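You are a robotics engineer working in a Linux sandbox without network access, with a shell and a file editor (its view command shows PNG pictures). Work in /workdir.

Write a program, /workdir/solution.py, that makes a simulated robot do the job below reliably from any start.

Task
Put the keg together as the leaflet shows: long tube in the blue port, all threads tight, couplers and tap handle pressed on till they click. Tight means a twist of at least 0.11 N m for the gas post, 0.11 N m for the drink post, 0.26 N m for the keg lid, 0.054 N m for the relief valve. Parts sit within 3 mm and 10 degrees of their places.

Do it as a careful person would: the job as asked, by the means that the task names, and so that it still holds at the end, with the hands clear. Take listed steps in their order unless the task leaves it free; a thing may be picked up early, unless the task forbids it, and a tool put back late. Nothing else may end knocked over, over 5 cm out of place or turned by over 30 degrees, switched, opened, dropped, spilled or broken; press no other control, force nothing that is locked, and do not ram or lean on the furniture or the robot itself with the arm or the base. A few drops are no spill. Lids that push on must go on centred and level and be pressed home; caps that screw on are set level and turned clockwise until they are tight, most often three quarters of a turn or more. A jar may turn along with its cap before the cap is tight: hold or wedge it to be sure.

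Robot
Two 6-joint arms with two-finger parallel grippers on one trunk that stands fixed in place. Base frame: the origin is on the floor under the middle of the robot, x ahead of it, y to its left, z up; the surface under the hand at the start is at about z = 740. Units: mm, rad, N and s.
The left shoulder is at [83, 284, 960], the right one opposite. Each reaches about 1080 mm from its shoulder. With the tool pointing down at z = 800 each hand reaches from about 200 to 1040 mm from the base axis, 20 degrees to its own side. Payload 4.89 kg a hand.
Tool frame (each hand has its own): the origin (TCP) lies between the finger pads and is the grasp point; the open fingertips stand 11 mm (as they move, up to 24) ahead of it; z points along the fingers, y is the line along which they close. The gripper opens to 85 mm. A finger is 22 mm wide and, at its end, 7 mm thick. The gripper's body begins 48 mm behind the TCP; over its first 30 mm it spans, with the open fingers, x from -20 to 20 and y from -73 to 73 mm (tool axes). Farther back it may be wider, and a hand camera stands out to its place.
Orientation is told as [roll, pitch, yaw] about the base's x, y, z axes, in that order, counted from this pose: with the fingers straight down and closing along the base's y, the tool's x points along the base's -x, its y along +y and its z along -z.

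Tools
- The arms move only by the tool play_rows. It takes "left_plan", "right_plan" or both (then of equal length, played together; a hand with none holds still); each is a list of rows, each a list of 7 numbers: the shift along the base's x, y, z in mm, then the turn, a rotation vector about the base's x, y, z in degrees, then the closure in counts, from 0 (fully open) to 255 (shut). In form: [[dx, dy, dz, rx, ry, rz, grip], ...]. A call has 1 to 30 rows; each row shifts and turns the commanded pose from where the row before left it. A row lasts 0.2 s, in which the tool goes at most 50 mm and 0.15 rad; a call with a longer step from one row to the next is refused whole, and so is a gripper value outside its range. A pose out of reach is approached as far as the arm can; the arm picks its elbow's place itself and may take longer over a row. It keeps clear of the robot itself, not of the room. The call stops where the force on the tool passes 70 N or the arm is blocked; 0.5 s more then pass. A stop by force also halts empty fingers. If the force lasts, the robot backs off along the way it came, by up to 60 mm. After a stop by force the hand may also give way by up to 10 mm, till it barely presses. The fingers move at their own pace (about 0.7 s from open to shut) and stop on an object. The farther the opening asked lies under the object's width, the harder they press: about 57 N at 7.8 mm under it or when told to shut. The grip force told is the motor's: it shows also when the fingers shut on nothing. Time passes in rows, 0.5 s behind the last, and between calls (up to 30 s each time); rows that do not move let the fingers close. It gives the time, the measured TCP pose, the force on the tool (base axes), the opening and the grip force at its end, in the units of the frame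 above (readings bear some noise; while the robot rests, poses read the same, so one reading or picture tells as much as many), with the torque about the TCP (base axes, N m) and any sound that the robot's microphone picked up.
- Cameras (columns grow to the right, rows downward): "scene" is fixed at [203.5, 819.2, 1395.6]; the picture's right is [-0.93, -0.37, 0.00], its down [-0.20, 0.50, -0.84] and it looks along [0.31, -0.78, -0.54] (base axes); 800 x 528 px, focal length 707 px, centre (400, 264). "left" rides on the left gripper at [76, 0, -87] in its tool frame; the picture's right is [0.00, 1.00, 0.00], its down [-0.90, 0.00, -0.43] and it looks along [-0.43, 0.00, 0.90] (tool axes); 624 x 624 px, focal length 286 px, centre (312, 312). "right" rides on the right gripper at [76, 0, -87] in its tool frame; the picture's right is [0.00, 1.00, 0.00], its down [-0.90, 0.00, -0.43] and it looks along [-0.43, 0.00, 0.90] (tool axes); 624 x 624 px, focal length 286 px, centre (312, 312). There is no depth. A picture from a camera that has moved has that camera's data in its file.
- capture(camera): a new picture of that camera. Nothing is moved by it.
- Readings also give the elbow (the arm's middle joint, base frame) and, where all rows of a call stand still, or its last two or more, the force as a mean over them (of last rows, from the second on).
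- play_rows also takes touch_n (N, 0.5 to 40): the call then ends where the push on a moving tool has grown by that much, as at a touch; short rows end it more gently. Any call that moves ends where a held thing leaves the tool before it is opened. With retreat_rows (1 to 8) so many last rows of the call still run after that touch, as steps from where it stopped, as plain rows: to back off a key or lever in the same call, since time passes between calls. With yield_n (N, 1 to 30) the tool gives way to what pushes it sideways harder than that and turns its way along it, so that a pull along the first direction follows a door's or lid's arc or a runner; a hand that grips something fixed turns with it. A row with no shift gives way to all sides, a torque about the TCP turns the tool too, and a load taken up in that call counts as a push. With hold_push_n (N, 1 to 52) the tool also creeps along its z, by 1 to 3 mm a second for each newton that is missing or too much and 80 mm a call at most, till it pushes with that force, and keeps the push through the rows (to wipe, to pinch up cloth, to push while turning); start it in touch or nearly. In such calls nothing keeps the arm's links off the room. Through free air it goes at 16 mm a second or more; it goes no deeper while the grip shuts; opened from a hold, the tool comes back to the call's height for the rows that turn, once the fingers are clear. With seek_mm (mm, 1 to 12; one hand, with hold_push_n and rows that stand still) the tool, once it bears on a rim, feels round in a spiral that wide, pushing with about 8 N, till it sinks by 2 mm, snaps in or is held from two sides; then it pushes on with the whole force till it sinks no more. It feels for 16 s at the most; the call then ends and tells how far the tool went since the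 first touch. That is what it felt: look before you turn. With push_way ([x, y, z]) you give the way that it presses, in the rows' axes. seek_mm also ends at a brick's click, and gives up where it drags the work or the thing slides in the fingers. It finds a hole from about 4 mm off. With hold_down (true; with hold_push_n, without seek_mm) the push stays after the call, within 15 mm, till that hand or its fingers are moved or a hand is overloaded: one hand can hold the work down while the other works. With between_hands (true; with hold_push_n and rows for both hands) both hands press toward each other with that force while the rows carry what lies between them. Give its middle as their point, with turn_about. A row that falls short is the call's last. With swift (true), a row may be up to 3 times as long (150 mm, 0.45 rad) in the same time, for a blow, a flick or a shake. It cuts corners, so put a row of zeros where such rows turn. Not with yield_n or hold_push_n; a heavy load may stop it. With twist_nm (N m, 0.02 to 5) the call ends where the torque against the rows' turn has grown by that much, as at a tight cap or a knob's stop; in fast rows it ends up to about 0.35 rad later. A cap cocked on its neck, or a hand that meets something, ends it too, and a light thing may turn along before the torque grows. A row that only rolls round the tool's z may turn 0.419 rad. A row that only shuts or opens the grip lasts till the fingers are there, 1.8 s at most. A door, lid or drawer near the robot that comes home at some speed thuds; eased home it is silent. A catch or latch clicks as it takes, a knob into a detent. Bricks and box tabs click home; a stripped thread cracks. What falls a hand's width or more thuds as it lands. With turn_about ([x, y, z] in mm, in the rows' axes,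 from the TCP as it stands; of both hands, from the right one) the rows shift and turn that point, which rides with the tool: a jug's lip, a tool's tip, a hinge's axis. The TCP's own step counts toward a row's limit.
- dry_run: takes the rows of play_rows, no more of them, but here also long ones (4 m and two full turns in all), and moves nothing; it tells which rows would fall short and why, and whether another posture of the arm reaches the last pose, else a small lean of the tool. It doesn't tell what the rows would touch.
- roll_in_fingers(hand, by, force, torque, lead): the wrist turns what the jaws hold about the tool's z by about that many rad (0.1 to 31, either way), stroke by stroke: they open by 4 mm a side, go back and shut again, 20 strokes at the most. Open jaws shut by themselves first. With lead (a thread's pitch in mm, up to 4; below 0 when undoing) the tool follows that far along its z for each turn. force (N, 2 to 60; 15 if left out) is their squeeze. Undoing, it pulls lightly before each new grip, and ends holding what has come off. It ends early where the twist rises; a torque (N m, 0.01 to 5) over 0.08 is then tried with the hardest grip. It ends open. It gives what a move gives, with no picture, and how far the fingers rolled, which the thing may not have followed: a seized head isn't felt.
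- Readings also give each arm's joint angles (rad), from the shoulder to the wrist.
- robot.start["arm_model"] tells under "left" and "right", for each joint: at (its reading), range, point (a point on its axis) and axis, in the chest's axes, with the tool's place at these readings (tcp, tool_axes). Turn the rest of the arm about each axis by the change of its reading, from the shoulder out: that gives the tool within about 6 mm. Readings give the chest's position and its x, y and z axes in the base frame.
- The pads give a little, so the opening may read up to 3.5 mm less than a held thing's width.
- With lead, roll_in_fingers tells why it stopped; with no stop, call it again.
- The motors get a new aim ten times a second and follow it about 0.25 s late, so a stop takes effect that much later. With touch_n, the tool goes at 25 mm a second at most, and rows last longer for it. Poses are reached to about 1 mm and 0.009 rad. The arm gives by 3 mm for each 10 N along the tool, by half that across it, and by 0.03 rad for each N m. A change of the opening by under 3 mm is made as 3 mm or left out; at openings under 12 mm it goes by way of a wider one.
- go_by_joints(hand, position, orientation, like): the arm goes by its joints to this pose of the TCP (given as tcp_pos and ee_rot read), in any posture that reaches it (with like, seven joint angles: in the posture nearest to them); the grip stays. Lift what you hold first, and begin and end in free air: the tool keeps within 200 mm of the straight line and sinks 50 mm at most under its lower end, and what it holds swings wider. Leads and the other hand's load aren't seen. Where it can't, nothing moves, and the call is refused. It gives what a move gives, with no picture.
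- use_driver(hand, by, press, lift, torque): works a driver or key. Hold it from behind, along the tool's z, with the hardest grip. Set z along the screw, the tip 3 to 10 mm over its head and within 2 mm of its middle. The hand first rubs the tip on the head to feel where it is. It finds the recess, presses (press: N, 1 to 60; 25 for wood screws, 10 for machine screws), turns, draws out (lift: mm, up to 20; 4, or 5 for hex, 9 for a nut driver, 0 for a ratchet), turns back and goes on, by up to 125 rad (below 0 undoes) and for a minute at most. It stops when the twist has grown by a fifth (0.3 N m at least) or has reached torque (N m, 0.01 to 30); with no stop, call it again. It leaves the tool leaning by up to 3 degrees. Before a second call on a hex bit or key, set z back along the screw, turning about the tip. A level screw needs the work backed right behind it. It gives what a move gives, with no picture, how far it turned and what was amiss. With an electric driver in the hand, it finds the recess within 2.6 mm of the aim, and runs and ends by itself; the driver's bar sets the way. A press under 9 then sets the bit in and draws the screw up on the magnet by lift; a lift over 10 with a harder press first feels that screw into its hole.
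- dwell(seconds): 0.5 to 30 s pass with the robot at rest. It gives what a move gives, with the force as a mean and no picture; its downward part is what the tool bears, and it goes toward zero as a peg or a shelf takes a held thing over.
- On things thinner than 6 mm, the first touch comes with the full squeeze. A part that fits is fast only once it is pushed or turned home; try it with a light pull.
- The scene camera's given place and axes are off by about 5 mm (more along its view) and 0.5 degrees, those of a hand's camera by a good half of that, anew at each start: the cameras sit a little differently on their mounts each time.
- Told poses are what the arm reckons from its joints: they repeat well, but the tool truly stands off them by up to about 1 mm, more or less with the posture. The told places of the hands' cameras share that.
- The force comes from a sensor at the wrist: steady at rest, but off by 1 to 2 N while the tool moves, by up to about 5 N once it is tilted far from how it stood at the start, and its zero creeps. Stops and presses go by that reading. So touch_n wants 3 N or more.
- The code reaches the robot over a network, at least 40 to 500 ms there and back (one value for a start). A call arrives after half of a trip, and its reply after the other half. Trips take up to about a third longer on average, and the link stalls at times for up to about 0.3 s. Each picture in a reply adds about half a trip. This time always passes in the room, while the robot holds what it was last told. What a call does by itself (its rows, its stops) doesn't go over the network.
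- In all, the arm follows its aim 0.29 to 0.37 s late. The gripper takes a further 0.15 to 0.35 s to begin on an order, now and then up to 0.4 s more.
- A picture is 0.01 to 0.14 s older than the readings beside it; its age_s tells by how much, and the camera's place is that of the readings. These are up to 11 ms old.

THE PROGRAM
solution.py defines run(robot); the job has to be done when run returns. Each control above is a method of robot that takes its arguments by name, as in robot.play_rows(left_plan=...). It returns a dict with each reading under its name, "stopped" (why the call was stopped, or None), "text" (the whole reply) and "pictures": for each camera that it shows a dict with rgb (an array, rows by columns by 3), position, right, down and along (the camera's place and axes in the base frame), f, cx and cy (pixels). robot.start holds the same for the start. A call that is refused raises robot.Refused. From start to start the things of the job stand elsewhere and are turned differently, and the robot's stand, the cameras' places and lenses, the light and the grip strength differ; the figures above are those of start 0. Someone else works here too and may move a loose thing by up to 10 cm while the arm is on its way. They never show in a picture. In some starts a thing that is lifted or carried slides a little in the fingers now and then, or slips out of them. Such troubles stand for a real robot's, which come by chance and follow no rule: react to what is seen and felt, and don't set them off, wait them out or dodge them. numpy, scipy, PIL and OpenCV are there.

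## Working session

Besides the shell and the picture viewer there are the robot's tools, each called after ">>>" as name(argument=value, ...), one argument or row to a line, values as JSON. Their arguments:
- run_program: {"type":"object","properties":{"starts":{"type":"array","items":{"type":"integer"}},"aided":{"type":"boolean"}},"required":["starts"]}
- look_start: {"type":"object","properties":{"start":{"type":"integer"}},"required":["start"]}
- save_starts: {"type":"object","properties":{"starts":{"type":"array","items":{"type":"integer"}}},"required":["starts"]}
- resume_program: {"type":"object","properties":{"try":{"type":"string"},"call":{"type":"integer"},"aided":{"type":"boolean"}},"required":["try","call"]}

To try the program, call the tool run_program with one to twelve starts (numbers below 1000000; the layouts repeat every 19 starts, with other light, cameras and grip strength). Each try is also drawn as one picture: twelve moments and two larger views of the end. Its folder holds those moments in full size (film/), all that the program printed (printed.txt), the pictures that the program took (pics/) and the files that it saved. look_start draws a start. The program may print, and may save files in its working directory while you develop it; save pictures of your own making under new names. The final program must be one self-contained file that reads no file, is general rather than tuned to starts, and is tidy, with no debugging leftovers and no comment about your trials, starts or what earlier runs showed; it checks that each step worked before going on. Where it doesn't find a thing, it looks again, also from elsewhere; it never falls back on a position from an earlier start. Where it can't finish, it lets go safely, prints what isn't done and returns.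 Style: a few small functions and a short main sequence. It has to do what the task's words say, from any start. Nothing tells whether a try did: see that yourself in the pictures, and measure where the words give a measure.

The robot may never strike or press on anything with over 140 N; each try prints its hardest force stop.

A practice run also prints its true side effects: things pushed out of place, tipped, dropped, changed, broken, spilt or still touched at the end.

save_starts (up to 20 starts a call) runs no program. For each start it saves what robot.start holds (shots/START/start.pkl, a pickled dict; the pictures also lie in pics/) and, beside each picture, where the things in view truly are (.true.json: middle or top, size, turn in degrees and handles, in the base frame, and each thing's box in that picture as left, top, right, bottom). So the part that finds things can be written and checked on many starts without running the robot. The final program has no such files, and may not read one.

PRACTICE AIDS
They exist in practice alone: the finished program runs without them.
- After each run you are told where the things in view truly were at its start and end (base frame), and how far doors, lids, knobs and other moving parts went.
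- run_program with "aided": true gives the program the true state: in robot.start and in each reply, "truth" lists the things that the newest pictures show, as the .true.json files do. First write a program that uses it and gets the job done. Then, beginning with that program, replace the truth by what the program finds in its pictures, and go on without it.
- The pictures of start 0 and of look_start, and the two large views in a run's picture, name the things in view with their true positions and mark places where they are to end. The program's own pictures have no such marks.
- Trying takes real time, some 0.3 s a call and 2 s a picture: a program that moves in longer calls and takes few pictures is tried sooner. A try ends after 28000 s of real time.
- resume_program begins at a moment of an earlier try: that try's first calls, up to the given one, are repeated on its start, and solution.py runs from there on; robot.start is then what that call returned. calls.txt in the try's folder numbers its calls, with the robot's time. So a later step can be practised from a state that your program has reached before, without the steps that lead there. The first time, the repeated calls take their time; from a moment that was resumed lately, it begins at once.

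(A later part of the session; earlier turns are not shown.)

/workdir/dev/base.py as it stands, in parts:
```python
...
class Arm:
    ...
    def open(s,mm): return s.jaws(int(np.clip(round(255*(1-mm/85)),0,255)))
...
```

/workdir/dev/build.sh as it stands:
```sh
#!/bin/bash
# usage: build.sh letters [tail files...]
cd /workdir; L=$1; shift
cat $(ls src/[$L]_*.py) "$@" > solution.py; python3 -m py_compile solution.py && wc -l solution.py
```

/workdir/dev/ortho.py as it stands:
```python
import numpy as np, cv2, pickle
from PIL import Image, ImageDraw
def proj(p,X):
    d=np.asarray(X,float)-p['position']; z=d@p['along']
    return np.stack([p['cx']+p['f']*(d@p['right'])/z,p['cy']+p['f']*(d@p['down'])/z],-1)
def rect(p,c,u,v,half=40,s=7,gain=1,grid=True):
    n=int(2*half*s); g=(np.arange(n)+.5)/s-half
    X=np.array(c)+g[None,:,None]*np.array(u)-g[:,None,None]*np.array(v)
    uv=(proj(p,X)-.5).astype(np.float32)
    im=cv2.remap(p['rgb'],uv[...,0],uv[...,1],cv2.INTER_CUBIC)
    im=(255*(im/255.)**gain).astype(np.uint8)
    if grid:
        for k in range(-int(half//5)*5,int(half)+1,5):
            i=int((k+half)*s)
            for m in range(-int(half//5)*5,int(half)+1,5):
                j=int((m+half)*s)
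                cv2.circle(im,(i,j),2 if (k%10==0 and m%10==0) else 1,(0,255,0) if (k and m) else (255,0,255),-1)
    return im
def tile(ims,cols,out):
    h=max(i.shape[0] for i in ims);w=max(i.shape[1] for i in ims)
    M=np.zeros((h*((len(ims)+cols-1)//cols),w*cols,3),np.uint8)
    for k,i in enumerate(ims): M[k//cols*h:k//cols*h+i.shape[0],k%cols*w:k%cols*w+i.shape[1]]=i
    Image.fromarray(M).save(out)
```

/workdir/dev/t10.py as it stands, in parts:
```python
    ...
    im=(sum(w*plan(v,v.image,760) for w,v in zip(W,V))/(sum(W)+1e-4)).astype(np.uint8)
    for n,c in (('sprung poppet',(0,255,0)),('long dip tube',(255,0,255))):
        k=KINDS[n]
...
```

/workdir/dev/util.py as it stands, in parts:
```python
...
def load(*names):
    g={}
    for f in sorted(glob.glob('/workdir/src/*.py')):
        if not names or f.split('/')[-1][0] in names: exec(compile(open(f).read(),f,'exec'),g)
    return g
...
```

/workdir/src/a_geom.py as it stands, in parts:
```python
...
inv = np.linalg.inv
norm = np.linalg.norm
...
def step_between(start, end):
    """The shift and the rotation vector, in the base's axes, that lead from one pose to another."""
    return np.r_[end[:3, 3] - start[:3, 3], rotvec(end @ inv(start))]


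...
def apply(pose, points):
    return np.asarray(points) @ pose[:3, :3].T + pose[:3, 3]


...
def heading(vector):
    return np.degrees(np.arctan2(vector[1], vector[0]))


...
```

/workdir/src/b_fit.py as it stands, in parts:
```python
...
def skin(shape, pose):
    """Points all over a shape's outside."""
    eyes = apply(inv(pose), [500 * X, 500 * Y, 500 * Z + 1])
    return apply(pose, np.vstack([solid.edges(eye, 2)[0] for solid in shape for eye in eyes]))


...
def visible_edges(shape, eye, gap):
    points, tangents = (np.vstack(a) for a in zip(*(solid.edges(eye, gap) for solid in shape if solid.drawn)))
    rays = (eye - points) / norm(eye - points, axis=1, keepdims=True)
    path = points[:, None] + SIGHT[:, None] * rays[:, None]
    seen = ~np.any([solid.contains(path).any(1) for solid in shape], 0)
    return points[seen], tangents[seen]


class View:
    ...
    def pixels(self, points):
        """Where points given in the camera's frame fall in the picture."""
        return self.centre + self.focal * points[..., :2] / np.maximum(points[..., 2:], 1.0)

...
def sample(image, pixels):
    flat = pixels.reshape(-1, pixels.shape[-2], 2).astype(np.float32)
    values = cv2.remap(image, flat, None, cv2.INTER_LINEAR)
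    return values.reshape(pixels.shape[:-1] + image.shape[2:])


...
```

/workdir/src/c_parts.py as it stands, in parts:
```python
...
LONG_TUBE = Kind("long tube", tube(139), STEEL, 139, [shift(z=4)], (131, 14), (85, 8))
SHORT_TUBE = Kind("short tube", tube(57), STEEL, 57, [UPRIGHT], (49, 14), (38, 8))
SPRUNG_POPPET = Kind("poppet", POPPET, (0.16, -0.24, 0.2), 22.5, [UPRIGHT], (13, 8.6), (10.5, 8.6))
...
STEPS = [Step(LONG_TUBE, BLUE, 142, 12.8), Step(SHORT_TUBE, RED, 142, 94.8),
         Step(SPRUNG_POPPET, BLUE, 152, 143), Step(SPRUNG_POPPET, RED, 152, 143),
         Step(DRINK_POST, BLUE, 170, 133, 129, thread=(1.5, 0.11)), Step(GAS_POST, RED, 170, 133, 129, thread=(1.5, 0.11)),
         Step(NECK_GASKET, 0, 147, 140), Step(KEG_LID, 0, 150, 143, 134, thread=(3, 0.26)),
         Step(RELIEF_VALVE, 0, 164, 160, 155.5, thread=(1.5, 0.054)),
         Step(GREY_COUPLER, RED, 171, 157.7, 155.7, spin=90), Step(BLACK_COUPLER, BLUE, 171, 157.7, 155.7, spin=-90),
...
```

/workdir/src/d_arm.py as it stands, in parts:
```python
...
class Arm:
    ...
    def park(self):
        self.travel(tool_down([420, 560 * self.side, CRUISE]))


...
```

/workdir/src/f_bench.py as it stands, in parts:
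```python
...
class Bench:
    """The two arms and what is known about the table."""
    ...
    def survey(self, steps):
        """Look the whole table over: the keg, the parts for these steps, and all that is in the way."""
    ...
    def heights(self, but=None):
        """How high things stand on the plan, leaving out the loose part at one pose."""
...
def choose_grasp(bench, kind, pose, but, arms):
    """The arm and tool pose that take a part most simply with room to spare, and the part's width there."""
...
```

```bash
cd /workdir; cat dev/x_common.py; cat dev/x2.py; cat dev/util.py; cat dev/mont.py
```

```text
import pickle
from PIL import Image
np.set_printoptions(precision=2,suppress=True,linewidth=200)
TRUTH={}
def note(r):
    t=r.get('truth')
    if isinstance(t,dict): t=t.get('things',t)
    seen={}
    for x in t or []: seen.setdefault(x['name'],[]).append(x)
    for n,l in seen.items():
        if n=='sprung poppet' and len(l)==1 and n in TRUTH:
            old=TRUTH[n]; TRUTH[n]=l+[o for o in old if norm(np.subtract(o['centre'],l[0]['centre']))>15][:1]
        else: TRUTH[n]=l
class Spy:
    def __init__(s,r): s.r=r; s.start=r.start; s.Refused=r.Refused; s.n=0; note(r.start)
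    def __getattr__(s,k):
        def f(**a):
            r=getattr(s.r,k)(**a); s.n+=1; note(r); return r
        return f
def show(a,tag=''):
    r=a.reply
    extra=[l for l in r['text'].split('\n') if not l.startswith(('left_','right_','t:','chest','left joints','right joints','truth'))]
    print('#%d'%a.robot.n,tag,a.name[0],'t',r['t'],'p',a.pose[:3,3],'F',a.force,'M',np.round(r[a.name+'_moment'],3),'w',a.width,'gf',r[a.name+'_grasp_force'],*[e[:400] for e in extra])
NP=[0]
def overlay(view,shape,pose,tag,half=80,s=3,gain=.7):
    pose=inv(view.camera)@pose
    pts,t=visible_edges(shape,inv(pose)[:3,3],3.5*np.linalg.norm(pose[:3,3])/view.focal)
    uv=view.pixels(apply(pose,pts)); c=(uv.min(0)+uv.max(0))/2
    M=np.array([[s,0,half*s-c[0]*s],[0,s,half*s-c[1]*s]],float)
    im=cv2.warpAffine(view.rgb,M,(2*half*s,2*half*s),flags=cv2.INTER_CUBIC)
    im=(255*(im/255.)**gain).astype(np.uint8)
    ok=sample(view.usable,uv[None])[0]>0
    for p,k in zip(uv,ok): cv2.circle(im,tuple(np.round((p-c+half)*s).astype(int)),1,(0,255,0) if k else (255,0,255),-1)
    NP[0]+=1; Image.fromarray(im).save('o%03d_%s.jpg'%(NP[0],tag.replace(' ','_')),quality=88)
WIDE=(12,10,8,6,4,3,2,1.5,1.5)
def up(P,d): return shift(0,0,d)@P
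def travel(a,target,z=1040):
    z=max(z,target[2,3])
    if a.pose[2,3]<z-1: a.move(up(a.pose,z-a.pose[2,3]))
    a.move(up(target,z-target[2,3])); a.move(target)
def calibrate(a):
    k=TRUTH['small keg'][0]; K=shift(*k['centre'][:2],740)@turn(Z,k['yaw']); V=[]
    for yaw,z in ((0,1000),(0,935),(-90,935),(90,935),(-170,935)):
        T=tool_down([K[0,3],K[1,3],z],a.side*yaw)
        travel(a,T) if not V else a.move(T); V.append(a.look())
    place=lambda x,v: inv(v.camera@twist(x[:6]))@K@twist([x[6],x[7],0,0,0,x[8]])
    x,s=fit(KEG,V,place,[3,3,3,.006,.006,.006,5,5,.05],spans=WIDE); print('calib',a.name,x,s)
    a.mount=twist(x[:6]); a.keg=K@twist([x[6],x[7],0,0,0,x[8]])
def refine(shape,P,views,spread,spans=WIDE,tag=None):
    pl=lambda x: shift(*x[:3])@P@twist([0,0,0,*x[3:]])
    x,s=fit(shape,views,lambda x,v: inv(v.camera)@pl(x),spread,spans=spans)
    if tag: overlay(views[-1],shape,pl(x),tag); print('  fit',tag,x[:3],np.degrees(x[3:]),round(s,2))
    return pl(x),s
def held(a,shape,G,tag):
    v=a.look()
    x,s=fit(shape,[v],lambda x,v: inv(v.camera)@a.pose@twist([x[0],0,x[1],0,x[2],0])@G,[1,1,.02],spans=(4,3,2,1.5,1.5))
    print('  held',tag,x[:2],np.degrees(x[2]).round(1),round(s,2)); overlay(v,shape,a.pose@twist([x[0],0,x[1],0,x[2],0])@G,'held_'+tag)
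def park(a): travel(a,tool_down([450,400*a.side,1040]))
def pick_upright(a,name,shape,length,tips,width,squeeze,idx=0,yaw=0,dy=0):
    t=TRUTH[name][idx]; P=shift(*t['centre'][:2],t['foot_top_z'][0]); P0=P.copy()
    T=lambda P: tool_down([*P[:2,3],P[2,3]+tips+reach_of_tips(width)],yaw)@shift(0,dy,0)
    a.jaws(width+14)
    travel(a,up(T(P),length-tips+70)); V=[a.look()]
    a.move(up(T(P),length-tips+8)); V.append(a.look())
    P,s=refine(shape,P,V,[4,4,.3,.001,.001,.001],spans=(6,4,3,2,1.5,1.5),tag=name)
    a.move(up(T(P),length-tips+8)); a.move(T(P),pace=10); a.jaws(width-squeeze); show(a,'grip '+name)
    G=inv(a.pose)@P; G[1,3]=-dy; print('  G',G[:3,3])
    a.move(up(a.pose,40),pace=20); show(a,'lifted'); held(a,shape,G,name)
    return G
def seat_pose(a,G,x,z,yaw=0):
    T=tool_down([0,0,0],yaw); T[:3,3]=apply(a.keg,[x,0,z])-T[:3,:3]@G[:3,3]; return T
def status(a,name,idx=None):
    for t in TRUTH[name]: print('  truth',name,apply(inv(a.keg),t['centre']),t['foot_top_z'],'tilt',t['tilt'],'yaw',t['yaw'])
def prep(v):
    v.tints=tints(v); v.weight=steepness(v); return v
def around(c,r):
    m=np.zeros(SIZE,bool); i,j=(np.array(c[:2])-CORNER).astype(int); m[max(i-r,0):i+r,max(j-r,0):j+r]=1; return m
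LOW={'drink post':(12,27),'gas post':(12,27),'relief valve':(8,20),'gas coupler':(15,31),'tap coupler':(15,31),'tap handle':(13,17)}
def pick_lying(a,name,flip=None):
    k=KINDS[name]; c=TRUTH[name][0]['centre']; edge,w=LOW[name]
    a.jaws(w+14); V=[]
    travel(a,tool_down([c[0]+40,c[1],1000])); V.append(prep(a.look()))
    a.move(tool_down([c[0]+60,c[1]+a.side*40,990])); V.append(prep(a.look()))
    s,P=locate(k,V,k.rests,around(c,25))[0]; print(name,'located',s,P[:3,3],P[:3,2])
    def T(P,flip):
        h=heading(P[:3,2])+180*flip
        p=apply(P,[0,0,edge-11]); return tool_down([p[0],p[1],TABLE+1.5+reach_of_tips(w)],h)
    if flip is None:
        flip=int((T(P,0)[:2,0]@(P[:2,3]-a.keg[:2,3]))<0)
    travel(a,up(T(P,flip),110),1000); V=[a.look()]; a.move(up(T(P,flip),35)); V.append(a.look())
    P,s=refine(k.shape,P,V,on_table(P,3),(6,4,3,2,1.5,1.5)); overlay(V[-1],k.shape,P,name); print('  refined',s,P[:3,3],P[:3,2],'flip',flip)
    a.move(up(T(P,flip),35)); print('  touch',a.feel(T(P,flip),6)); a.jaws(w-7); show(a,'grip '+name)
    G=inv(a.pose)@P; G[1,3]=0
    a.move(up(a.pose,40),pace=20); show(a,'lifted'); G=held2(a,k.shape,G,name)
    return G
def held2(a,shape,G,tag):
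    v=a.look(); mid=G[:3,3]
    pl=lambda x: shift(x[0],0,x[1])@shift(*mid)@turn(Y,x[2])@shift(*-mid)@G@turn(Z,x[3])
    x,s=fit(shape,[v],lambda x,v: inv(v.camera)@a.pose@pl(x),[1,1,1.5,3],spans=(4,3,2,1.5,1.5))
    print('  held',tag,x,round(s,2)); overlay(v,shape,a.pose@pl(x),'held_'+tag); return pl(x)
def top_grip(k,flip=0): return inv(tool_down([0,0,k.tips+reach_of_tips(k.girth)],180*flip))
def hand_over(a,b,k,G,spot):
    # part axis 45 deg up toward b; a's z points down toward b
    axis=np.array([0,b.side,1])/2**.5; za=np.array([0,b.side,-1])/2**.5
    xa=axis*np.sign(G[0,2]); A=np.eye(4); A[:3,:3]=np.c_[xa,np.cross(za,xa),za]; A[:3,3]=spot
    b.jaws(k.girth+12); park(b)
    a.move(up(a.pose,1040-a.pose[2,3])); a.move(A); G=held2(a,k.shape,G,k.name); P=a.pose@G
    if len(k.shape)==1:
        y=np.cross(P[:3,2],a.pose[:3,1]); y/=norm(y); P[:3,1]=y; P[:3,0]=np.cross(y,P[:3,2])
    flip=min((0,1),key=lambda f:(P@inv(top_grip(k,f)))[0,0]); GB=top_grip(k,flip)
    b.move(P@inv(GB)@shift(0,0,-140)); V=[]
    for d in (k.length-k.tips+60,k.length-k.tips+6):
        b.move(P@inv(GB)@shift(0,0,-d)); V.append(b.look())
    Q,s=refine(k.shape,P,V,[1.5,1.5,1.5,.01,.01,.01],(6,4,3,2,1.5,1.5)); overlay(V[-1],k.shape,Q,'offer'); overlay(V[0],k.shape,Q,'offer')
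    print('  offered',step_between(P,Q)*[1,1,1,57,57,57],s)
    b.move(Q@inv(GB)@shift(0,0,-d)); print('  touch',b.feel(Q@inv(GB),5)); b.jaws(k.girth-6); show(b,'taken'); robot_=a.robot.capture(camera='scene')
    a.read(b.reply); show(a,'giver'); a.jaws(a.width+14); b.read(a.reply); GB=inv(b.pose)@Q; GB[1,3]=0; a.move(a.pose@shift(0,0,-70)); 
    GB=held2(b,k.shape,GB,k.name); park(a); return GB
def setup(robot):
    robot=Spy(robot)
    print([k for k in robot.start if k in('arm_model','chest position')])
    L,R=Arm(robot,'left'),Arm(robot,'right')
    return robot,L,R
def run(robot):
    robot,L,R=setup(robot)
    for a in (L,R): a.jaws(85); park(a); a.look()
    robot.capture(camera='scene')
    for a in (L,R): calibrate(a); park(a)
    def arm_for(name,idx=0): return (L,R) if TRUTH[name][idx]['centre'][1]>L.keg[1,3] else (R,L)
    def lying_part(name,x,mouth,spin=None):
        k=KINDS[name]; a,b=arm_for(name); G=pick_lying(a,name)
        G=hand_over(a,b,k,G,[L.keg[0,3],L.keg[1,3],1050])
        P=b.keg@shift(x,0,mouth)@turn(Z,spin) if spin is not None else b.keg@shift(x,0,mouth)@turn(Z,-heading((inv(b.keg)@tool_down([0,0,0])@G)[:3,0])*-1)
        travel(b,up(P@inv(G),4),1090 if 'handle' in name else 1060); G=held2(b,k.shape,G,name); b.move(up(P@inv(G),4))
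        b.feel(up(P@inv(G),-50),5); show(b,'down'); print('  foot',apply(inv(b.keg),(b.pose@G)[:3,3])); b.look(); status(b,name)
        return b,G
    def screw(a,name,x,torque,lead):
        k=KINDS[name]; a.jaws(k.girth+8); a.move(tool_down([*apply(a.keg,[x,0,0])[:2],a.pose[2,3]])); a.look(); status(a,name)
        for i in range(3):
            a.read(robot.roll_in_fingers(hand=a.name,by=20,force=25,torque=torque,lead=lead)); show(a,'roll'); a.look(); status(a,name); status(a,'small keg')
            if 'twist' in a.reply['text']: break
        a.counts=int(255*(1-a.width/85)); a.move(up(a.pose,60)); a.look(); park(a)
    for name,x in (('drink post',BLUE),('gas post',RED)):
        b,G=lying_part(name,x,171); screw(b,name,x,.17,2)
    name='neck gasket'; a,b=arm_for(name); G=pick_upright(a,name,GASKET,10,5,47,4)
    travel(a,seat_pose(a,G,0,153),1060); held(a,GASKET,G,name)
    a.feel(seat_pose(a,G,0,137),5); show(a,'down'); print('  foot',apply(inv(a.keg),(a.pose@G)[:3,3])); a.jaws(58); a.move(up(a.pose,50)); a.look(); status(a,name); park(a)
    name='keg lid'; a,b=arm_for(name); G=pick_upright(a,name,LID,30,10,57,5)
    travel(a,seat_pose(a,G,0,156)); held(a,LID,G,name)
    a.feel(seat_pose(a,G,0,125),5); show(a,'down'); print('  foot',apply(inv(a.keg),(a.pose@G)[:3,3])); screw(a,name,0,.33,3)
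    b,G=lying_part('relief valve',0,170); screw(b,'relief valve',0,.085,1.5)
    for name,x,mouth,spin in (('gas coupler',RED,173,90),('tap coupler',BLUE,173,-90),('tap handle',BLUE,212,None)):
        b,G=lying_part(name,x,mouth,spin); b.jaws(0); show(b,'hard')
        b.feel(up(b.pose,-25),40,pace=1); show(b,'press'); b.look(); status(b,name)
        b.jaws(KINDS[name].girth+12); b.move(up(b.pose,50)); b.look(); status(b,name); park(b)
import sys,pickle,glob,json,time
sys.path.insert(0,'/workdir/dev')
from ortho import tile,rect
import numpy as np
np.set_printoptions(precision=2,suppress=True,linewidth=160)
def load(*names):
    g={}
    for f in sorted(glob.glob('/workdir/src/*.py')):
        if not names or f.split('/')[-1][0] in names: exec(compile(open(f).read(),f,'exec'),g)
    return g
def overlay(g,view,shape,pose,half=60,s=4,gain=.7,centre=None):
    import cv2
    pts,t=g['visible_edges'](shape,g['inv'](pose)[:3,3],2.5*np.linalg.norm(pose[:3,3])/view.focal)
    uv=view.pixels(g['apply'](pose,pts)); c=(uv.min(0)+uv.max(0))/2 if centre is None else np.array(centre)
    M=np.array([[s,0,half*s-c[0]*s],[0,s,half*s-c[1]*s]],float)
    im=cv2.warpAffine(view.rgb,M,(2*half*s,2*half*s),flags=cv2.INTER_CUBIC)
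    im=(255*(im/255.)**gain).astype(np.uint8)
    ok=g['sample'](view.usable,uv[None])[0]>0
    for p,k in zip(uv,ok): cv2.circle(im,tuple(np.round((p-c+half)*s).astype(int)),1,(0,255,0) if k else (255,0,255),-1)
    return im
def datasets(): return sorted(glob.glob('/workdir/runs/00[89]_*/data.pkl'))
def dataset(g,f,calib=True):
    import os
    D,T=pickle.load(open(f,'rb')); V=[]
    for d in D:
        v=g['View'](d[2]); v.tool=g['shift'](*d[3]); v.tool[:3,:3]=d[4]; v.tag,v.hand=d[:2]; v.usable=g['beside_the_gripper'](v,d[5]); V.append(v)
    if calib:
        c=f.replace('data.pkl','cal.pkl')
        if not os.path.exists(c):
            k=[t for t in T if t['name']=='small keg'][0]; K=g['shift'](*k['centre'][:2],740)@g['turn'](g['Z'],k['yaw']); out={}
            for n in('left','right'):
                place=lambda x,v: g['inv'](v.camera@g['twist'](x[:6]))@K@g['twist']([x[6],x[7],0,0,0,x[8]])
                x,s=g['fit'](g['KEG'],[v for v in V if v.hand==n and v.tag=='keg'],place,[3,3,3,.006,.006,.006,5,5,.05],spans=(12,10,8,6,4,3,2,1.5,1.5))
                out[n]=g['twist'](x[:6])
            pickle.dump(out,open(c,'wb'))
        cal=pickle.load(open(c,'rb'))
        for v in V: v.camera=v.camera@cal[v.hand]
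    return V,T
import sys,glob
from PIL import Image, ImageDraw
# usage: mont out cols scale rot files...
out,cols,sc,rot=sys.argv[1],int(sys.argv[2]),float(sys.argv[3]),int(sys.argv[4])
fs=sys.argv[5:]
ims=[]
for f in fs:
    crop=None
    if ':' in f:
        f,c=f.split(':'); crop=tuple(int(x) for x in c.split(','))
    im=Image.open(f).convert('RGB')
    if crop: im=im.crop(crop)
    im=im.rotate(rot,expand=True); im=im.resize((int(im.width*sc),int(im.height*sc)),Image.LANCZOS)
    ImageDraw.Draw(im).text((3,3),f.split('/')[-1],fill=(255,0,255)); ims.append(im)
w=max(i.width for i in ims);h=max(i.height for i in ims)
M=Image.new('RGB',(w*cols,h*((len(ims)+cols-1)//cols)))
for k,i in enumerate(ims): M.paste(i,(k%cols*w,k//cols*h))
M.save(out)
```

View /workdir/start0/pics/000_scene.png

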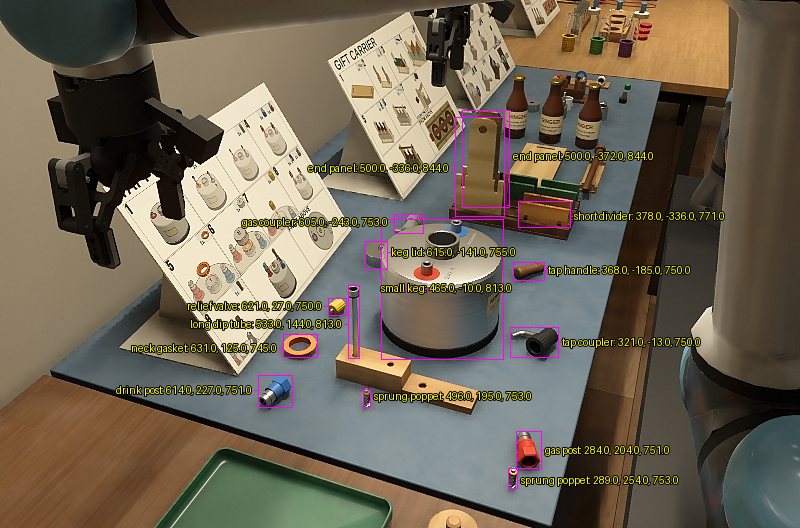

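```bash
cd /workdir; cut -c1-330 runs/011_start0/printed.txt | head -120
```

```text
['chest position', 'arm_model']
calib left [ 0.19  1.36 -2.24 -0.   -0.   -0.    0.36  0.46 -0.  ] 0.522146222656986
calib right [-2.03 -1.11 -0.71 -0.01 -0.   -0.    0.   -0.13 -0.  ] 0.49175343729842036
drink post located 0.08988070993132168 [605.68 207.49 751.5 ] [ 0.31  0.95 -0.05]
  refined 0.3534851150238598 [606.17 207.44 751.54] [ 0.31  0.95 -0.05] flip 1
  touch False
#75 grip drink post l t 339.9 p [606.5 209.3 764.7] F [ 0.2 -1.2  0. ] M [0.19 0.02 0.01] w 26.9 gf 33.6
#76 lifted l t 341.2 p [606.5 209.3 804.7] F [ 0.2 -1.1 -1.1] M [ 0.15  0.04 -0.01] w 26.9 gf 33.6
  held drink post [-0.6   1.    0.69  0.  ] 0.4
  held drink post [-0.32  0.89  0.17  0.  ] 0.31
  offered [ 0.16  1.33  2.85  0.72 -0.01 -0.01] 0.39793688336814564
  touch False
#94 taken r t 370.6 p [ 465.8  -47.2 1066.3] F [-1.1 -2.9 -0.5] M [ 0.17 -0.08 -0.08] w 21.9 gf 44.1
#95 giver l t 370.6 p [ 465.4  -10.  1050.2] F [ 0.5 -0.7  1.5] M [ 0.3   0.02 -0.14] w 26.4 gf 34.1
  held drink post [-0.2  -0.2  -0.08  0.  ] 0.3
  held drink post [-0.33 -0.15  0.34  0.  ] 0.28
#106 down r t 390.8 p [463.5 -72.7 911.8] F [-0.2 -3.4  2.3] M [-0.05 -0.03  0.  ] w 21.9 gf 44.9 stopped in row 11 (right hand): the force on the tool changed by as much as was asked; the commanded pose now lies on the row's line, as far along as the tool got
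  foot [ 62.71   0.47 132.64]
  truth drink post [ 62.01   0.43 154.  ] [873.0, 915.0] tilt 0 yaw 90.0
  truth drink post [ 62.01   0.43 154.  ] [873.0, 915.0] tilt 0 yaw 90.0
#110 roll r t 460.2 p [464.1 -72.9 908.4] F [ 0.1 -0.5  0.4] M [0.04 0.03 0.  ] w 32.8 gf 0.2 fingers rolled: 17.802 strokes: 7
  truth drink post [ 63.01   0.45 150.  ] [869.0, 911.0] tilt 0 yaw 150.0
  truth small keg [ 1.    0.15 73.  ] [740.0, 887.0] tilt 0 yaw -91.0
#112 roll r t 484.5 p [464.  -73.4 908.3] F [-0.1 -0.3  0.3] M [ 0.02  0.01 -0.01] w 32.8 gf 0.0 fingers rolled: 0.663 strokes: 2 stopped: the twist at the wrist rose to the torque asked for
  truth drink post [ 63.01   0.45 150.  ] [869.0, 911.0] tilt 0 yaw 95.0
  truth small keg [ 1.    0.15 73.  ] [740.0, 887.0] tilt 0 yaw -91.0
gas post located 0.11009217521743905 [276.9  223.5  751.48] [ 0.31 -0.95 -0.05]
  refined 0.365707830465211 [277.35 222.02 751.55] [ 0.31 -0.95 -0.05] flip 0
  touch False
#139 grip gas post l t 519.5 p [277.6 220.9 765.5] F [-2.1  0.3  7.8] M [ 0.05  0.11 -0.03] w 26.4 gf 33.9
#140 lifted l t 521.0 p [277.4 220.8 805.2] F [ 0.4 -1.1 -0.2] M [ 0.17  0.06 -0.01] w 26.4 gf 33.3
  held gas post [-0.49 -0.33 -1.47  0.  ] 0.42
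  held gas post [0.26 0.5  0.27 0.  ] 0.38
  offered [-0.97  0.49  1.09  0.64 -0.19 -0.2 ] 0.40098301334673264
  touch False
#156 taken r t 543.3 p [ 464.4  -48.5 1066.6] F [-1.5 -2.3  0.1] M [ 0.08 -0.1  -0.12] w 21.9 gf 44.4
#157 giver l t 543.3 p [ 465.5  -10.2 1050.2] F [-0.1 -0.3  0.9] M [ 0.19 -0.06 -0.06] w 26.4 gf 33.7
  held gas post [-0.16 -0.32 -1.69 -0.  ] 0.28
  held gas post [-0.39 -0.4  -0.18 -0.  ] 0.29
#167 down r t 560.8 p [467.   52.4 921.7] F [0.1 0.  1.8] M [ 0.02 -0.05  0.  ] w 21.9 gf 44.6 stopped in row 9 (right hand): the force on the tool changed by as much as was asked; the commanded pose now lies on the row's line, as far along as the tool got
  foot [-62.53   0.09 143.47]
  truth gas post [-63.05   1.8  162.  ] [880.0, 924.0] tilt 2 yaw 90.0
  truth gas post [-61.01  -0.15 154.  ] [873.0, 915.0] tilt 0 yaw 94.0
#173 roll r t 632.1 p [466.8  52.  921.1] F [-0.1  0.1  0.6] M [-0.05 -0.01 -0.01] w 25.7 gf 0.1 fingers rolled: 17.628 strokes: 7
  truth gas post [-62.03   0.83 150.  ] [869.0, 911.0] tilt 0 yaw 165.0
  truth small keg [-0.    0.13 73.  ] [740.0, 887.0] tilt 0 yaw -91.0
#175 roll r t 658.6 p [466.   51.7 921.1] F [-0.6 -0.2  0.6] M [ 0.01 -0.08 -0.02] w 26.0 gf 0.1 fingers rolled: 1.676 strokes: 3 stopped: the twist at the wrist rose to the torque asked for
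  truth gas post [-62.01  -0.17 150.  ] [869.0, 911.0] tilt 0 yaw 103.0
  truth small keg [-0.    0.13 73.  ] [740.0, 887.0] tilt 0 yaw -91.0
  fit neck gasket [-0.37  0.14 -0.12] [-0. -0.  0.] 0.61
#190 grip neck gasket l t 679.0 p [630.8 125.6 766.5] F [ 0.4 -1.6  0.5] M [0.22 0.05 0.  ] w 43.2 gf 0.6
  G [ 0.11  0.   26.62]
#191 lifted l t 680.5 p [630.8 125.8 806.1] F [ 0.1 -2.   0. ] M [ 0.28  0.03 -0.02] w 43.2 gf 0.1
  held neck gasket [-0.07 -0.11] -0.1 0.17
  held neck gasket [ 0.24 -0.5 ] -0.8 0.19
#197 down l t 688.8 p [465.9 -10.3 908.4] F [ 0.  -1.5  1. ] M [ 0.18 -0.01  0.  ] w 43.2 gf 0.2 stopped in row 4 (left hand): the force on the tool changed by as much as was asked; the commanded pose now lies on the row's line, as far along as the tool got
  foot [ -0.07   0.28 141.78]
  truth neck gasket [-138.71  162.76    5.  ] [740.0, 750.0] tilt 0 yaw 165.0
  fit keg lid [-0.14  0.39 -0.34] [-0.    0.01  0.  ] 0.41
#215 grip keg lid r t 713.7 p [ 615.1 -140.8  769.9] F [0.2 0.6 2.9] M [-0.16  0.01  0.  ] w 56.8 gf 28.3
  G [ 0.36  0.   30.24]
#216 lifted r t 715.2 p [ 615.1 -140.9  809.7] F [ 0.   0.3 -1.1] M [-0.07 -0.02 -0.03] w 56.8 gf 27.5
  held keg lid [ 0.2  -0.03] 0.1 0.25
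  held keg lid [-0.14  0.37] 0.2 0.3
#222 down r t 723.0 p [465.6 -10.6 912.6] F [ 0.1  0.5 -1.8] M [-0.08 -0.03 -0.02] w 56.8 gf 27.3 stopped in row 5 (right hand): the force on the tool changed by as much as was asked; the commanded pose now lies on the row's line, as far along as the tool got
  foot [  0.71   0.5  142.36]
  truth keg lid [ -0.     0.13 158.  ] [883.0, 913.0] tilt 0 yaw 115.0
#225 roll r t 795.2 p [465.4 -10.8 904.7] F [-0.4  0.3  0.7] M [-0.09 -0.05 -0.03] w 71.2 gf 0.1 fingers rolled: 17.802 strokes: 7
  truth keg lid [ -0.     0.13 149.  ] [874.0, 904.0] tilt 0 yaw 176.0
  truth small keg [-0.    0.13 73.  ] [740.0, 887.0] tilt 0 yaw -91.0
#227 roll r t 820.3 p [465.2 -10.6 905.1] F [-0.2  0.4  0.2] M [-0.09 -0.03 -0.03] w 71.2 gf 0.1 fingers rolled: 0.663 strokes: 2 stopped: the twist at the wrist rose to the torque asked for
  truth keg lid [ -0.     0.13 149.  ] [874.0, 904.0] tilt 0 yaw 117.0
  truth small keg [-0.    0.13 73.  ] [740.0, 887.0] tilt 0 yaw -91.0
relief valve located 0.19113178705021927 [617.27  14.84 749.99] [ 0.31  0.95 -0.  ]
  refined 0.35793596274567463 [617.83  15.06 749.97] [ 0.31  0.95 -0.  ] flip 1
  touch False
#253 grip relief valve l t 857.1 p [617.   12.3 765.8] F [ 0.4 -1.3  0.9] M [ 0.17  0.08 -0.02] w 20.1 gf 34.3
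#254 lifted l t 858.6 p [616.8  12.7 805.9] F [ 0.  -1.1 -0.1] M [ 0.16  0.01 -0.01] w 20.1 gf 33.5
  held relief valve [ 0.44  0.34 -1.77  0.  ] 0.31
  held relief valve [ 0.07  0.29 -0.67  0.  ] 0.27
  offered [ 0.1   1.86  0.93 -0.56 -0.01 -0.01] 0.434292001216172
  touch False
#275 taken r t 890.3 p [ 465.3  -47.4 1065. ] F [-0.7 -4.2 -0.1] M [ 0.09 -0.12 -0.15] w 20.1 gf 32.8
#276 giver l t 890.3 p [ 465.3   -9.  1050.2] F [0.2 1.3 2.4] M [ 0.23  0.06 -0.21] w 20.1 gf 33.9
  held relief valve [0.33 0.57 0.12 0.  ] 0.25
  held relief valve [-0.12 -0.06  0.14  0.  ] 0.3
#288 down r t 910.5 p [464.8 -10.4 932.1] F [ 1.1 -2.2  0.6] M [-0.08 -0.1  -0.03] w 20.1 gf 32.9 stopped in row 5 (right hand): the force on the tool changed by as much as was asked; the commanded pose now lies on the row's line, as far along as the tool got
  foot [  0.58  -0.14 157.88]
  truth relief valve [ -0.     0.13 174.  ] [901.0, 927.0] tilt 0 yaw 90.0
  truth relief valve [ -0.02   1.13 172.  ] [900.0, 925.0] tilt 0 yaw 90.0
#292 roll r t 981.1 p [464.9 -10.8 930.2] F [-0.4  0.3  0.2] M [-0.08 -0.04 -0.03] w 29.2 gf 0.1 fingers rolled: 17.802 strokes: 7
  truth relief valve [ -0.     0.13 168.  ] [896.0, 921.0] tilt 0 yaw 151.0
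  truth small keg [-0.    0.13 73.  ] [740.0, 887.0] tilt 0 yaw -91.0
#294 roll r t 1006.9 p [464.7 -10.3 930. ] F [0.4 0.1 0.3] M [-0.05  0.06 -0.01] w 29.2 gf 0.1 fingers rolled: 1.379 strokes: 3 stopped: the twist at the wrist rose to the torque asked for
  truth relief valve [ -0.     0.13 168.  ] [895.0, 920.0] tilt 0 yaw 72.0
  truth small keg [-0.    0.13 73.  ] [740.0, 887.0] tilt 0 yaw -91.0
gas coupler located 0.10433737060032666 [ 599.73 -263.9   756.39] [-0.1   0.99 -0.07]
  refined 0.24413914182719013 [ 598.67 -263.93  756.44] [-0.1   0.99 -0.07] flip 0
  touch False
#317 grip gas coupler r t 1042.4 p [ 598.1 -260.5  765.6] F [-0.5 -0.5  3.3] M [ 0.03 -0.02 -0.02] w 29.9 gf 33.5 the right forearm leant on something, up to 14 N
#320 lifted r t 1046.0 p [ 598.1 -260.4  805. ] F [-0.4 -0.1 -0.6] M [-0.01 -0.05 -0.03] w 29.9 gf 33.3
  held gas coupler [ 0.28  0.43  0.11 -0.63] 0.25
  held gas coupler [ 0.36  0.49 -0.6  -0.97] 0.26
  offered [-0.67 -0.03  0.84 -0.62 -0.5   0.48] 0.4655690544876605
  touch False
#339 taken l t 1071.5 p [ 464.7   28.2 1069.6] F [ 1.1 -0.6  2.4] M [ 0.49  0.11 -0.3 ] w 26.0 gf 33.5
#340 giver r t 1071.5 p [ 465.8  -10.4 1050.4] F [-1.8 -1.9 -0.5] M [ 0.   -0.19 -0.02] w 29.9 gf 32.5
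  held gas coupler [-0.26  0.07 -0.25  0.7 ] 0.33
  held gas coupler [-0.29 -0.62 -0.57 -4.57] 0.43
#355 down l t 1093.4 p [467.5  52.  955.6] F [ 0.3 -1.1 -0.8] M [ 0.16  0.04 -0.02] w 26.0 gf 33.1 stopped in row 3 (left hand): the force on the tool changed by as much as was asked; the commanded pose now lies on the row's line, as far along as the tool got
  foot [-62.36   0.23 171.64]
  truth gas coupler [-62.55   8.28 192.  ] [909.0, 955.0] tilt 2 yaw -92.0
#357 hard l t 1095.4 p [467.4  52.  955.8] F [ 0.3 -1.3 -0.9] M [ 0.18  0.03 -0.02] w 26.0 gf 54.6
#358 press l t 1101.2 p [467.3  51.8 942.8] F [-4.7  2.4 28.6] M [ 0.34  0.2  -0.01] w 26.0 gf 55.5
  truth gas coupler [-61.55   8.3  179.  ] [896.0, 942.0] tilt 2 yaw -92.0
  truth gas coupler [-61.53   7.3  180.  ] [898.0, 942.0] tilt 0 yaw -92.0
tap coupler located 0.13429488459245653 [313.15  18.54 756.38] [-0.31 -0.95 -0.07]
  refined 0.3858429268847396 [312.98  18.52 756.41] [-0.31 -0.95 -0.07] flip 1
  touch False
#383 grip tap coupler r t 1139.9 p [312.8  14.9 764.6] F [-0.3  0.   0.4] M [-0.03 -0.07 -0.02] w 29.9 gf 33.3
```

```bash
cd /workdir; cat dev/x5.py | head -60; cat dev/x6.py | head -50; cut -c1-300 runs/015_start0/printed.txt | head -40
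```

```text
def run(robot):
    robot=Spy(robot); L,R=Arm(robot,'left'),Arm(robot,'right'); a=L
    L.keg=R.keg=shift(465.3,-9.8,740)@turn(Z,-91.1)
    def pull(name,x,tips,w):
        a.jaws(w+10); p=apply(a.keg,[x,0,tips+23.5]); travel(a,tool_down(p),1060); a.jaws(0); a.feel(up(a.pose,4),6,pace=1); a.read(robot.dwell(seconds=.5)); show(a,'pull '+name); a.move(tool_down(p)); a.jaws(w+10); a.move(up(a.pose,50))
    def press(name,x,top):
        a.jaws(0); p=apply(a.keg,[x,0,top+24+5]); travel(a,tool_down(p),1060); a.feel(up(a.pose,-12),4,pace=1); show(a,'touch '+name)
        for i in range(9):
            a.play([[0,0,-1,0,0,0,255]]*2+[[0,0,0,0,0,0,255]]*2); show(a,'press')
            if 'heard' in a.reply['text']: print({k:v for k,v in a.reply.items() if k not in('text','truth','pictures') and not k.startswith(('left','right','chest'))})
            if a.force[2]>52: break
        a.move(up(a.pose,60)); a.look(); status(a,name)
    pull('gas',RED,178,26); press('gas coupler',RED,202); pull('gas',RED,178,26)
    pull('tap',BLUE,230,22); press('tap handle',BLUE,254); status(a,'tap coupler'); pull('tap',BLUE,230,22)
def run(robot):
    robot=Spy(robot); L,R=Arm(robot,'left'),Arm(robot,'right'); a=R
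    L.keg=R.keg=shift(465.3,-10.3,740)@turn(Z,-91.1)
    def probe(name,tips,w,n,step):
        a.jaws(w+10); p=apply(a.keg,[0,0,tips+reach_of_tips(w)]); travel(a,tool_down(p,30),1000); a.look(); status(a,name); a.jaws(0)
        a.read(robot.dwell(seconds=1)); out=[]
        for i in range(n):
            a.play([[0,0,0,0,0,-step,a.counts]]+[[0,0,0,0,0,0,a.counts]]*3); out.append('%.0f:%.2f%s'%(30-heading(-a.pose[:3,0]),a.reply['right_moment'][2],a.reply.get('heard') or ''))
        print(name,*out); a.jaws(w+10); a.move(up(a.pose,50)); a.look(); status(a,name); status(a,'small keg')
    probe('relief valve',160,20,30,3); probe('keg lid',142,57,14,2)
  truth relief valve [ -0.29  -0.31 168.  ] [895.0, 920.0] tilt 0 yaw 72.0
relief valve 3:0.08 6:0.08 9:0.29 11:0.34 14:0.40 17:0.38 20:0.41 23:0.38 26:0.34 29:0.26 33:0.23 36:0.18 38:0.23 42:0.33 44:0.40 47:0.43 50:0.43 53:0.41 56:0.31 60:0.25 63:0.17 66:0.17 69:0.29 71:0.37 74:0.42 77:0.45 80:0.38 84:0.34 86:0.28 89:0.28
  truth relief valve [ -0.29  -0.31 168.  ] [895.0, 920.0] tilt 0 yaw 65.0
  truth small keg [-0.29 -0.31 73.  ] [740.0, 887.0] tilt 0 yaw -91.0
  truth keg lid [ -0.29  -0.31 149.  ] [874.0, 904.0] tilt 0 yaw 114.0
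keg lid 1:0.70 3:0.75 4:0.86 6:0.78 9:0.77 10:0.82 13:0.76 15:0.76 16:0.88 19:0.72 21:0.72 22:0.75 25:0.73 27:0.84
  truth keg lid [  0.71  -0.29 149.  ] [874.0, 904.0] tilt 0 yaw 90.0
  truth small keg [ 0.71 -0.29 73.  ] [740.0, 887.0] tilt 0 yaw -116.0
```

```bash
cd /workdir; cat > dev/y_common.py <<'EOF'

import pickle,time,traceback
from PIL import Image
np.set_printoptions(precision=2,suppress=True,linewidth=200)
TRUTH={}
NAMES={'long tube':'long dip tube','short tube':'short dip tube','poppet':'sprung poppet','gasket':'neck gasket','lid':'keg lid'}
def note(r):
    t=r.get('truth')
    if isinstance(t,dict): t=t.get('things',t)
    seen={}
    for x in t or []: seen.setdefault(x['name'],[]).append(x)
    for n,l in seen.items():
        if n=='sprung poppet' and len(l)==1 and n in TRUTH:
            old=TRUTH[n]; TRUTH[n]=l+[o for o in old if norm(np.subtract(o['centre'],l[0]['centre']))>15][:1]
        else: TRUTH[n]=l
PICS=[]
class Spy:
    def __init__(s,r): s.r=r; s.start=r.start; s.Refused=r.Refused; s.n=0; s.t=0; note(r.start)
    def __getattr__(s,k):
        def f(**a):
            r=getattr(s.r,k)(**a); s.n+=1; note(r); s.t=r.get('t',s.t)
            extra=[l for l in r['text'].split('\n') if not l.startswith(('left_','right_','t:','chest','left joints','right joints','truth','pictures'))]
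            if k=='capture': PICS.append((s.n,a['camera'],r['pictures'][a['camera']],{q:v for q,v in r.items() if q.startswith(('left_','right_'))}))
            elif extra and 'changed by as much as was asked' not in extra[0] or len(extra)>1: print('   #%d'%s.n,k,*[e[:300] for e in extra])
            return r
        return f
NP=[0]
def overlay(view,shape,pose,tag,half=80,s=3,gain=.7):
    pose=inv(view.camera)@pose
    pts,t=visible_edges(shape,inv(pose)[:3,3],3.5*np.linalg.norm(pose[:3,3])/view.focal)
    if not len(pts): return
    uv=view.pixels(apply(pose,pts)); c=(uv.min(0)+uv.max(0))/2
    M=np.array([[s,0,half*s-c[0]*s],[0,s,half*s-c[1]*s]],float)
    im=cv2.warpAffine(view.rgb,M,(2*half*s,2*half*s),flags=cv2.INTER_CUBIC)
    im=(255*(im/255.)**gain).astype(np.uint8)
    ok=sample(view.usable,uv[None])[0]>0
    for p,k in zip(uv,ok): cv2.circle(im,tuple(np.round((p-c+half)*s).astype(int)),1,(0,255,0) if k else (255,0,255),-1)
    NP[0]+=1; Image.fromarray(im).save('o%03d_%s.jpg'%(NP[0],tag.replace(' ','_')),quality=88)
def true_error(kind,pose):
    p=skin(kind.shape,pose); c=(p.min(0)+p.max(0))/2
    l=TRUTH.get(NAMES.get(kind.name,kind.name),[])
    return min((np.subtract(t['centre'],c) for t in l),key=norm,default=np.full(3,np.nan))
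EOF
cat > dev/y1.py <<'EOF'
def run(robot):
    robot=Spy(robot); b=Bench(robot)
    for a in b.arms: a.park()
    try:
        t0=time.process_time(); b.survey(STEPS); print('cpu',time.process_time()-t0,'t',robot.t,'calls',robot.n)
        k=TRUTH['small keg'][0]
        for a in b.arms: print('keg',a.name,a.keg[:2,3]-k['centre'][:2],heading(a.keg[:3,0])-k['yaw'],step_between(np.eye(4),a.mount))
        for kind,pose in b.loose:
            t0=time.process_time()
            try:
                arm,tool,w=choose_grasp(b,kind,pose,pose,b.arms); msg='%s lean %.0f'%(arm.name,np.degrees(np.arccos(-tool[2,2])))
            except Trouble as e: msg=str(e)
            e=true_error(kind,pose)
            if not norm(e[:2])<4 or not msg.endswith(' 0'): print(kind.name,pose[:3,3],'err',e,msg,'%.1f'%(time.process_time()-t0))
        h=b.heights(); Image.fromarray(np.uint8(np.clip((h-740)**.5*15,0,255))[::-1,::-1]).save('heights.png')
    except Exception: traceback.print_exc()
    pickle.dump((PICS,TRUTH,{k:v for k,v in robot.start.items() if k!='pictures'}),open('data.pkl','wb'))
EOF
dev/build.sh a-f dev/y_common.py dev/y1.py; ls shots; python3 - <<'EOF'
import json,glob
f=sorted(glob.glob('/workdir/shots/*/pics/*.true.json'))[0]
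print(f); d=json.load(open(f)); print([t['name'] for t in (d if isinstance(d,list) else d['things'])])
EOF
```

```text
807 solution.py
0
1
10
11
12
13
14
15
16
17
18
2
3
4
5
6
7
8
9
/workdir/shots/0/pics/000_left.true.json
['small keg', 'short gas tube', 'sprung poppet', 'long dip tube', 'sprung poppet', 'neck gasket', 'gas post', 'gas coupler', 'drink post', 'tap coupler', 'keg lid', 'relief valve', 'tap handle', 'end panel', 'end panel', 'short divider']
```

```bash
cd /workdir; sed -i "s/'short dip tube'/'short gas tube'/" dev/y_common.py; dev/build.sh a-f dev/y_common.py dev/y1.py
```

```text
807 solution.py
```

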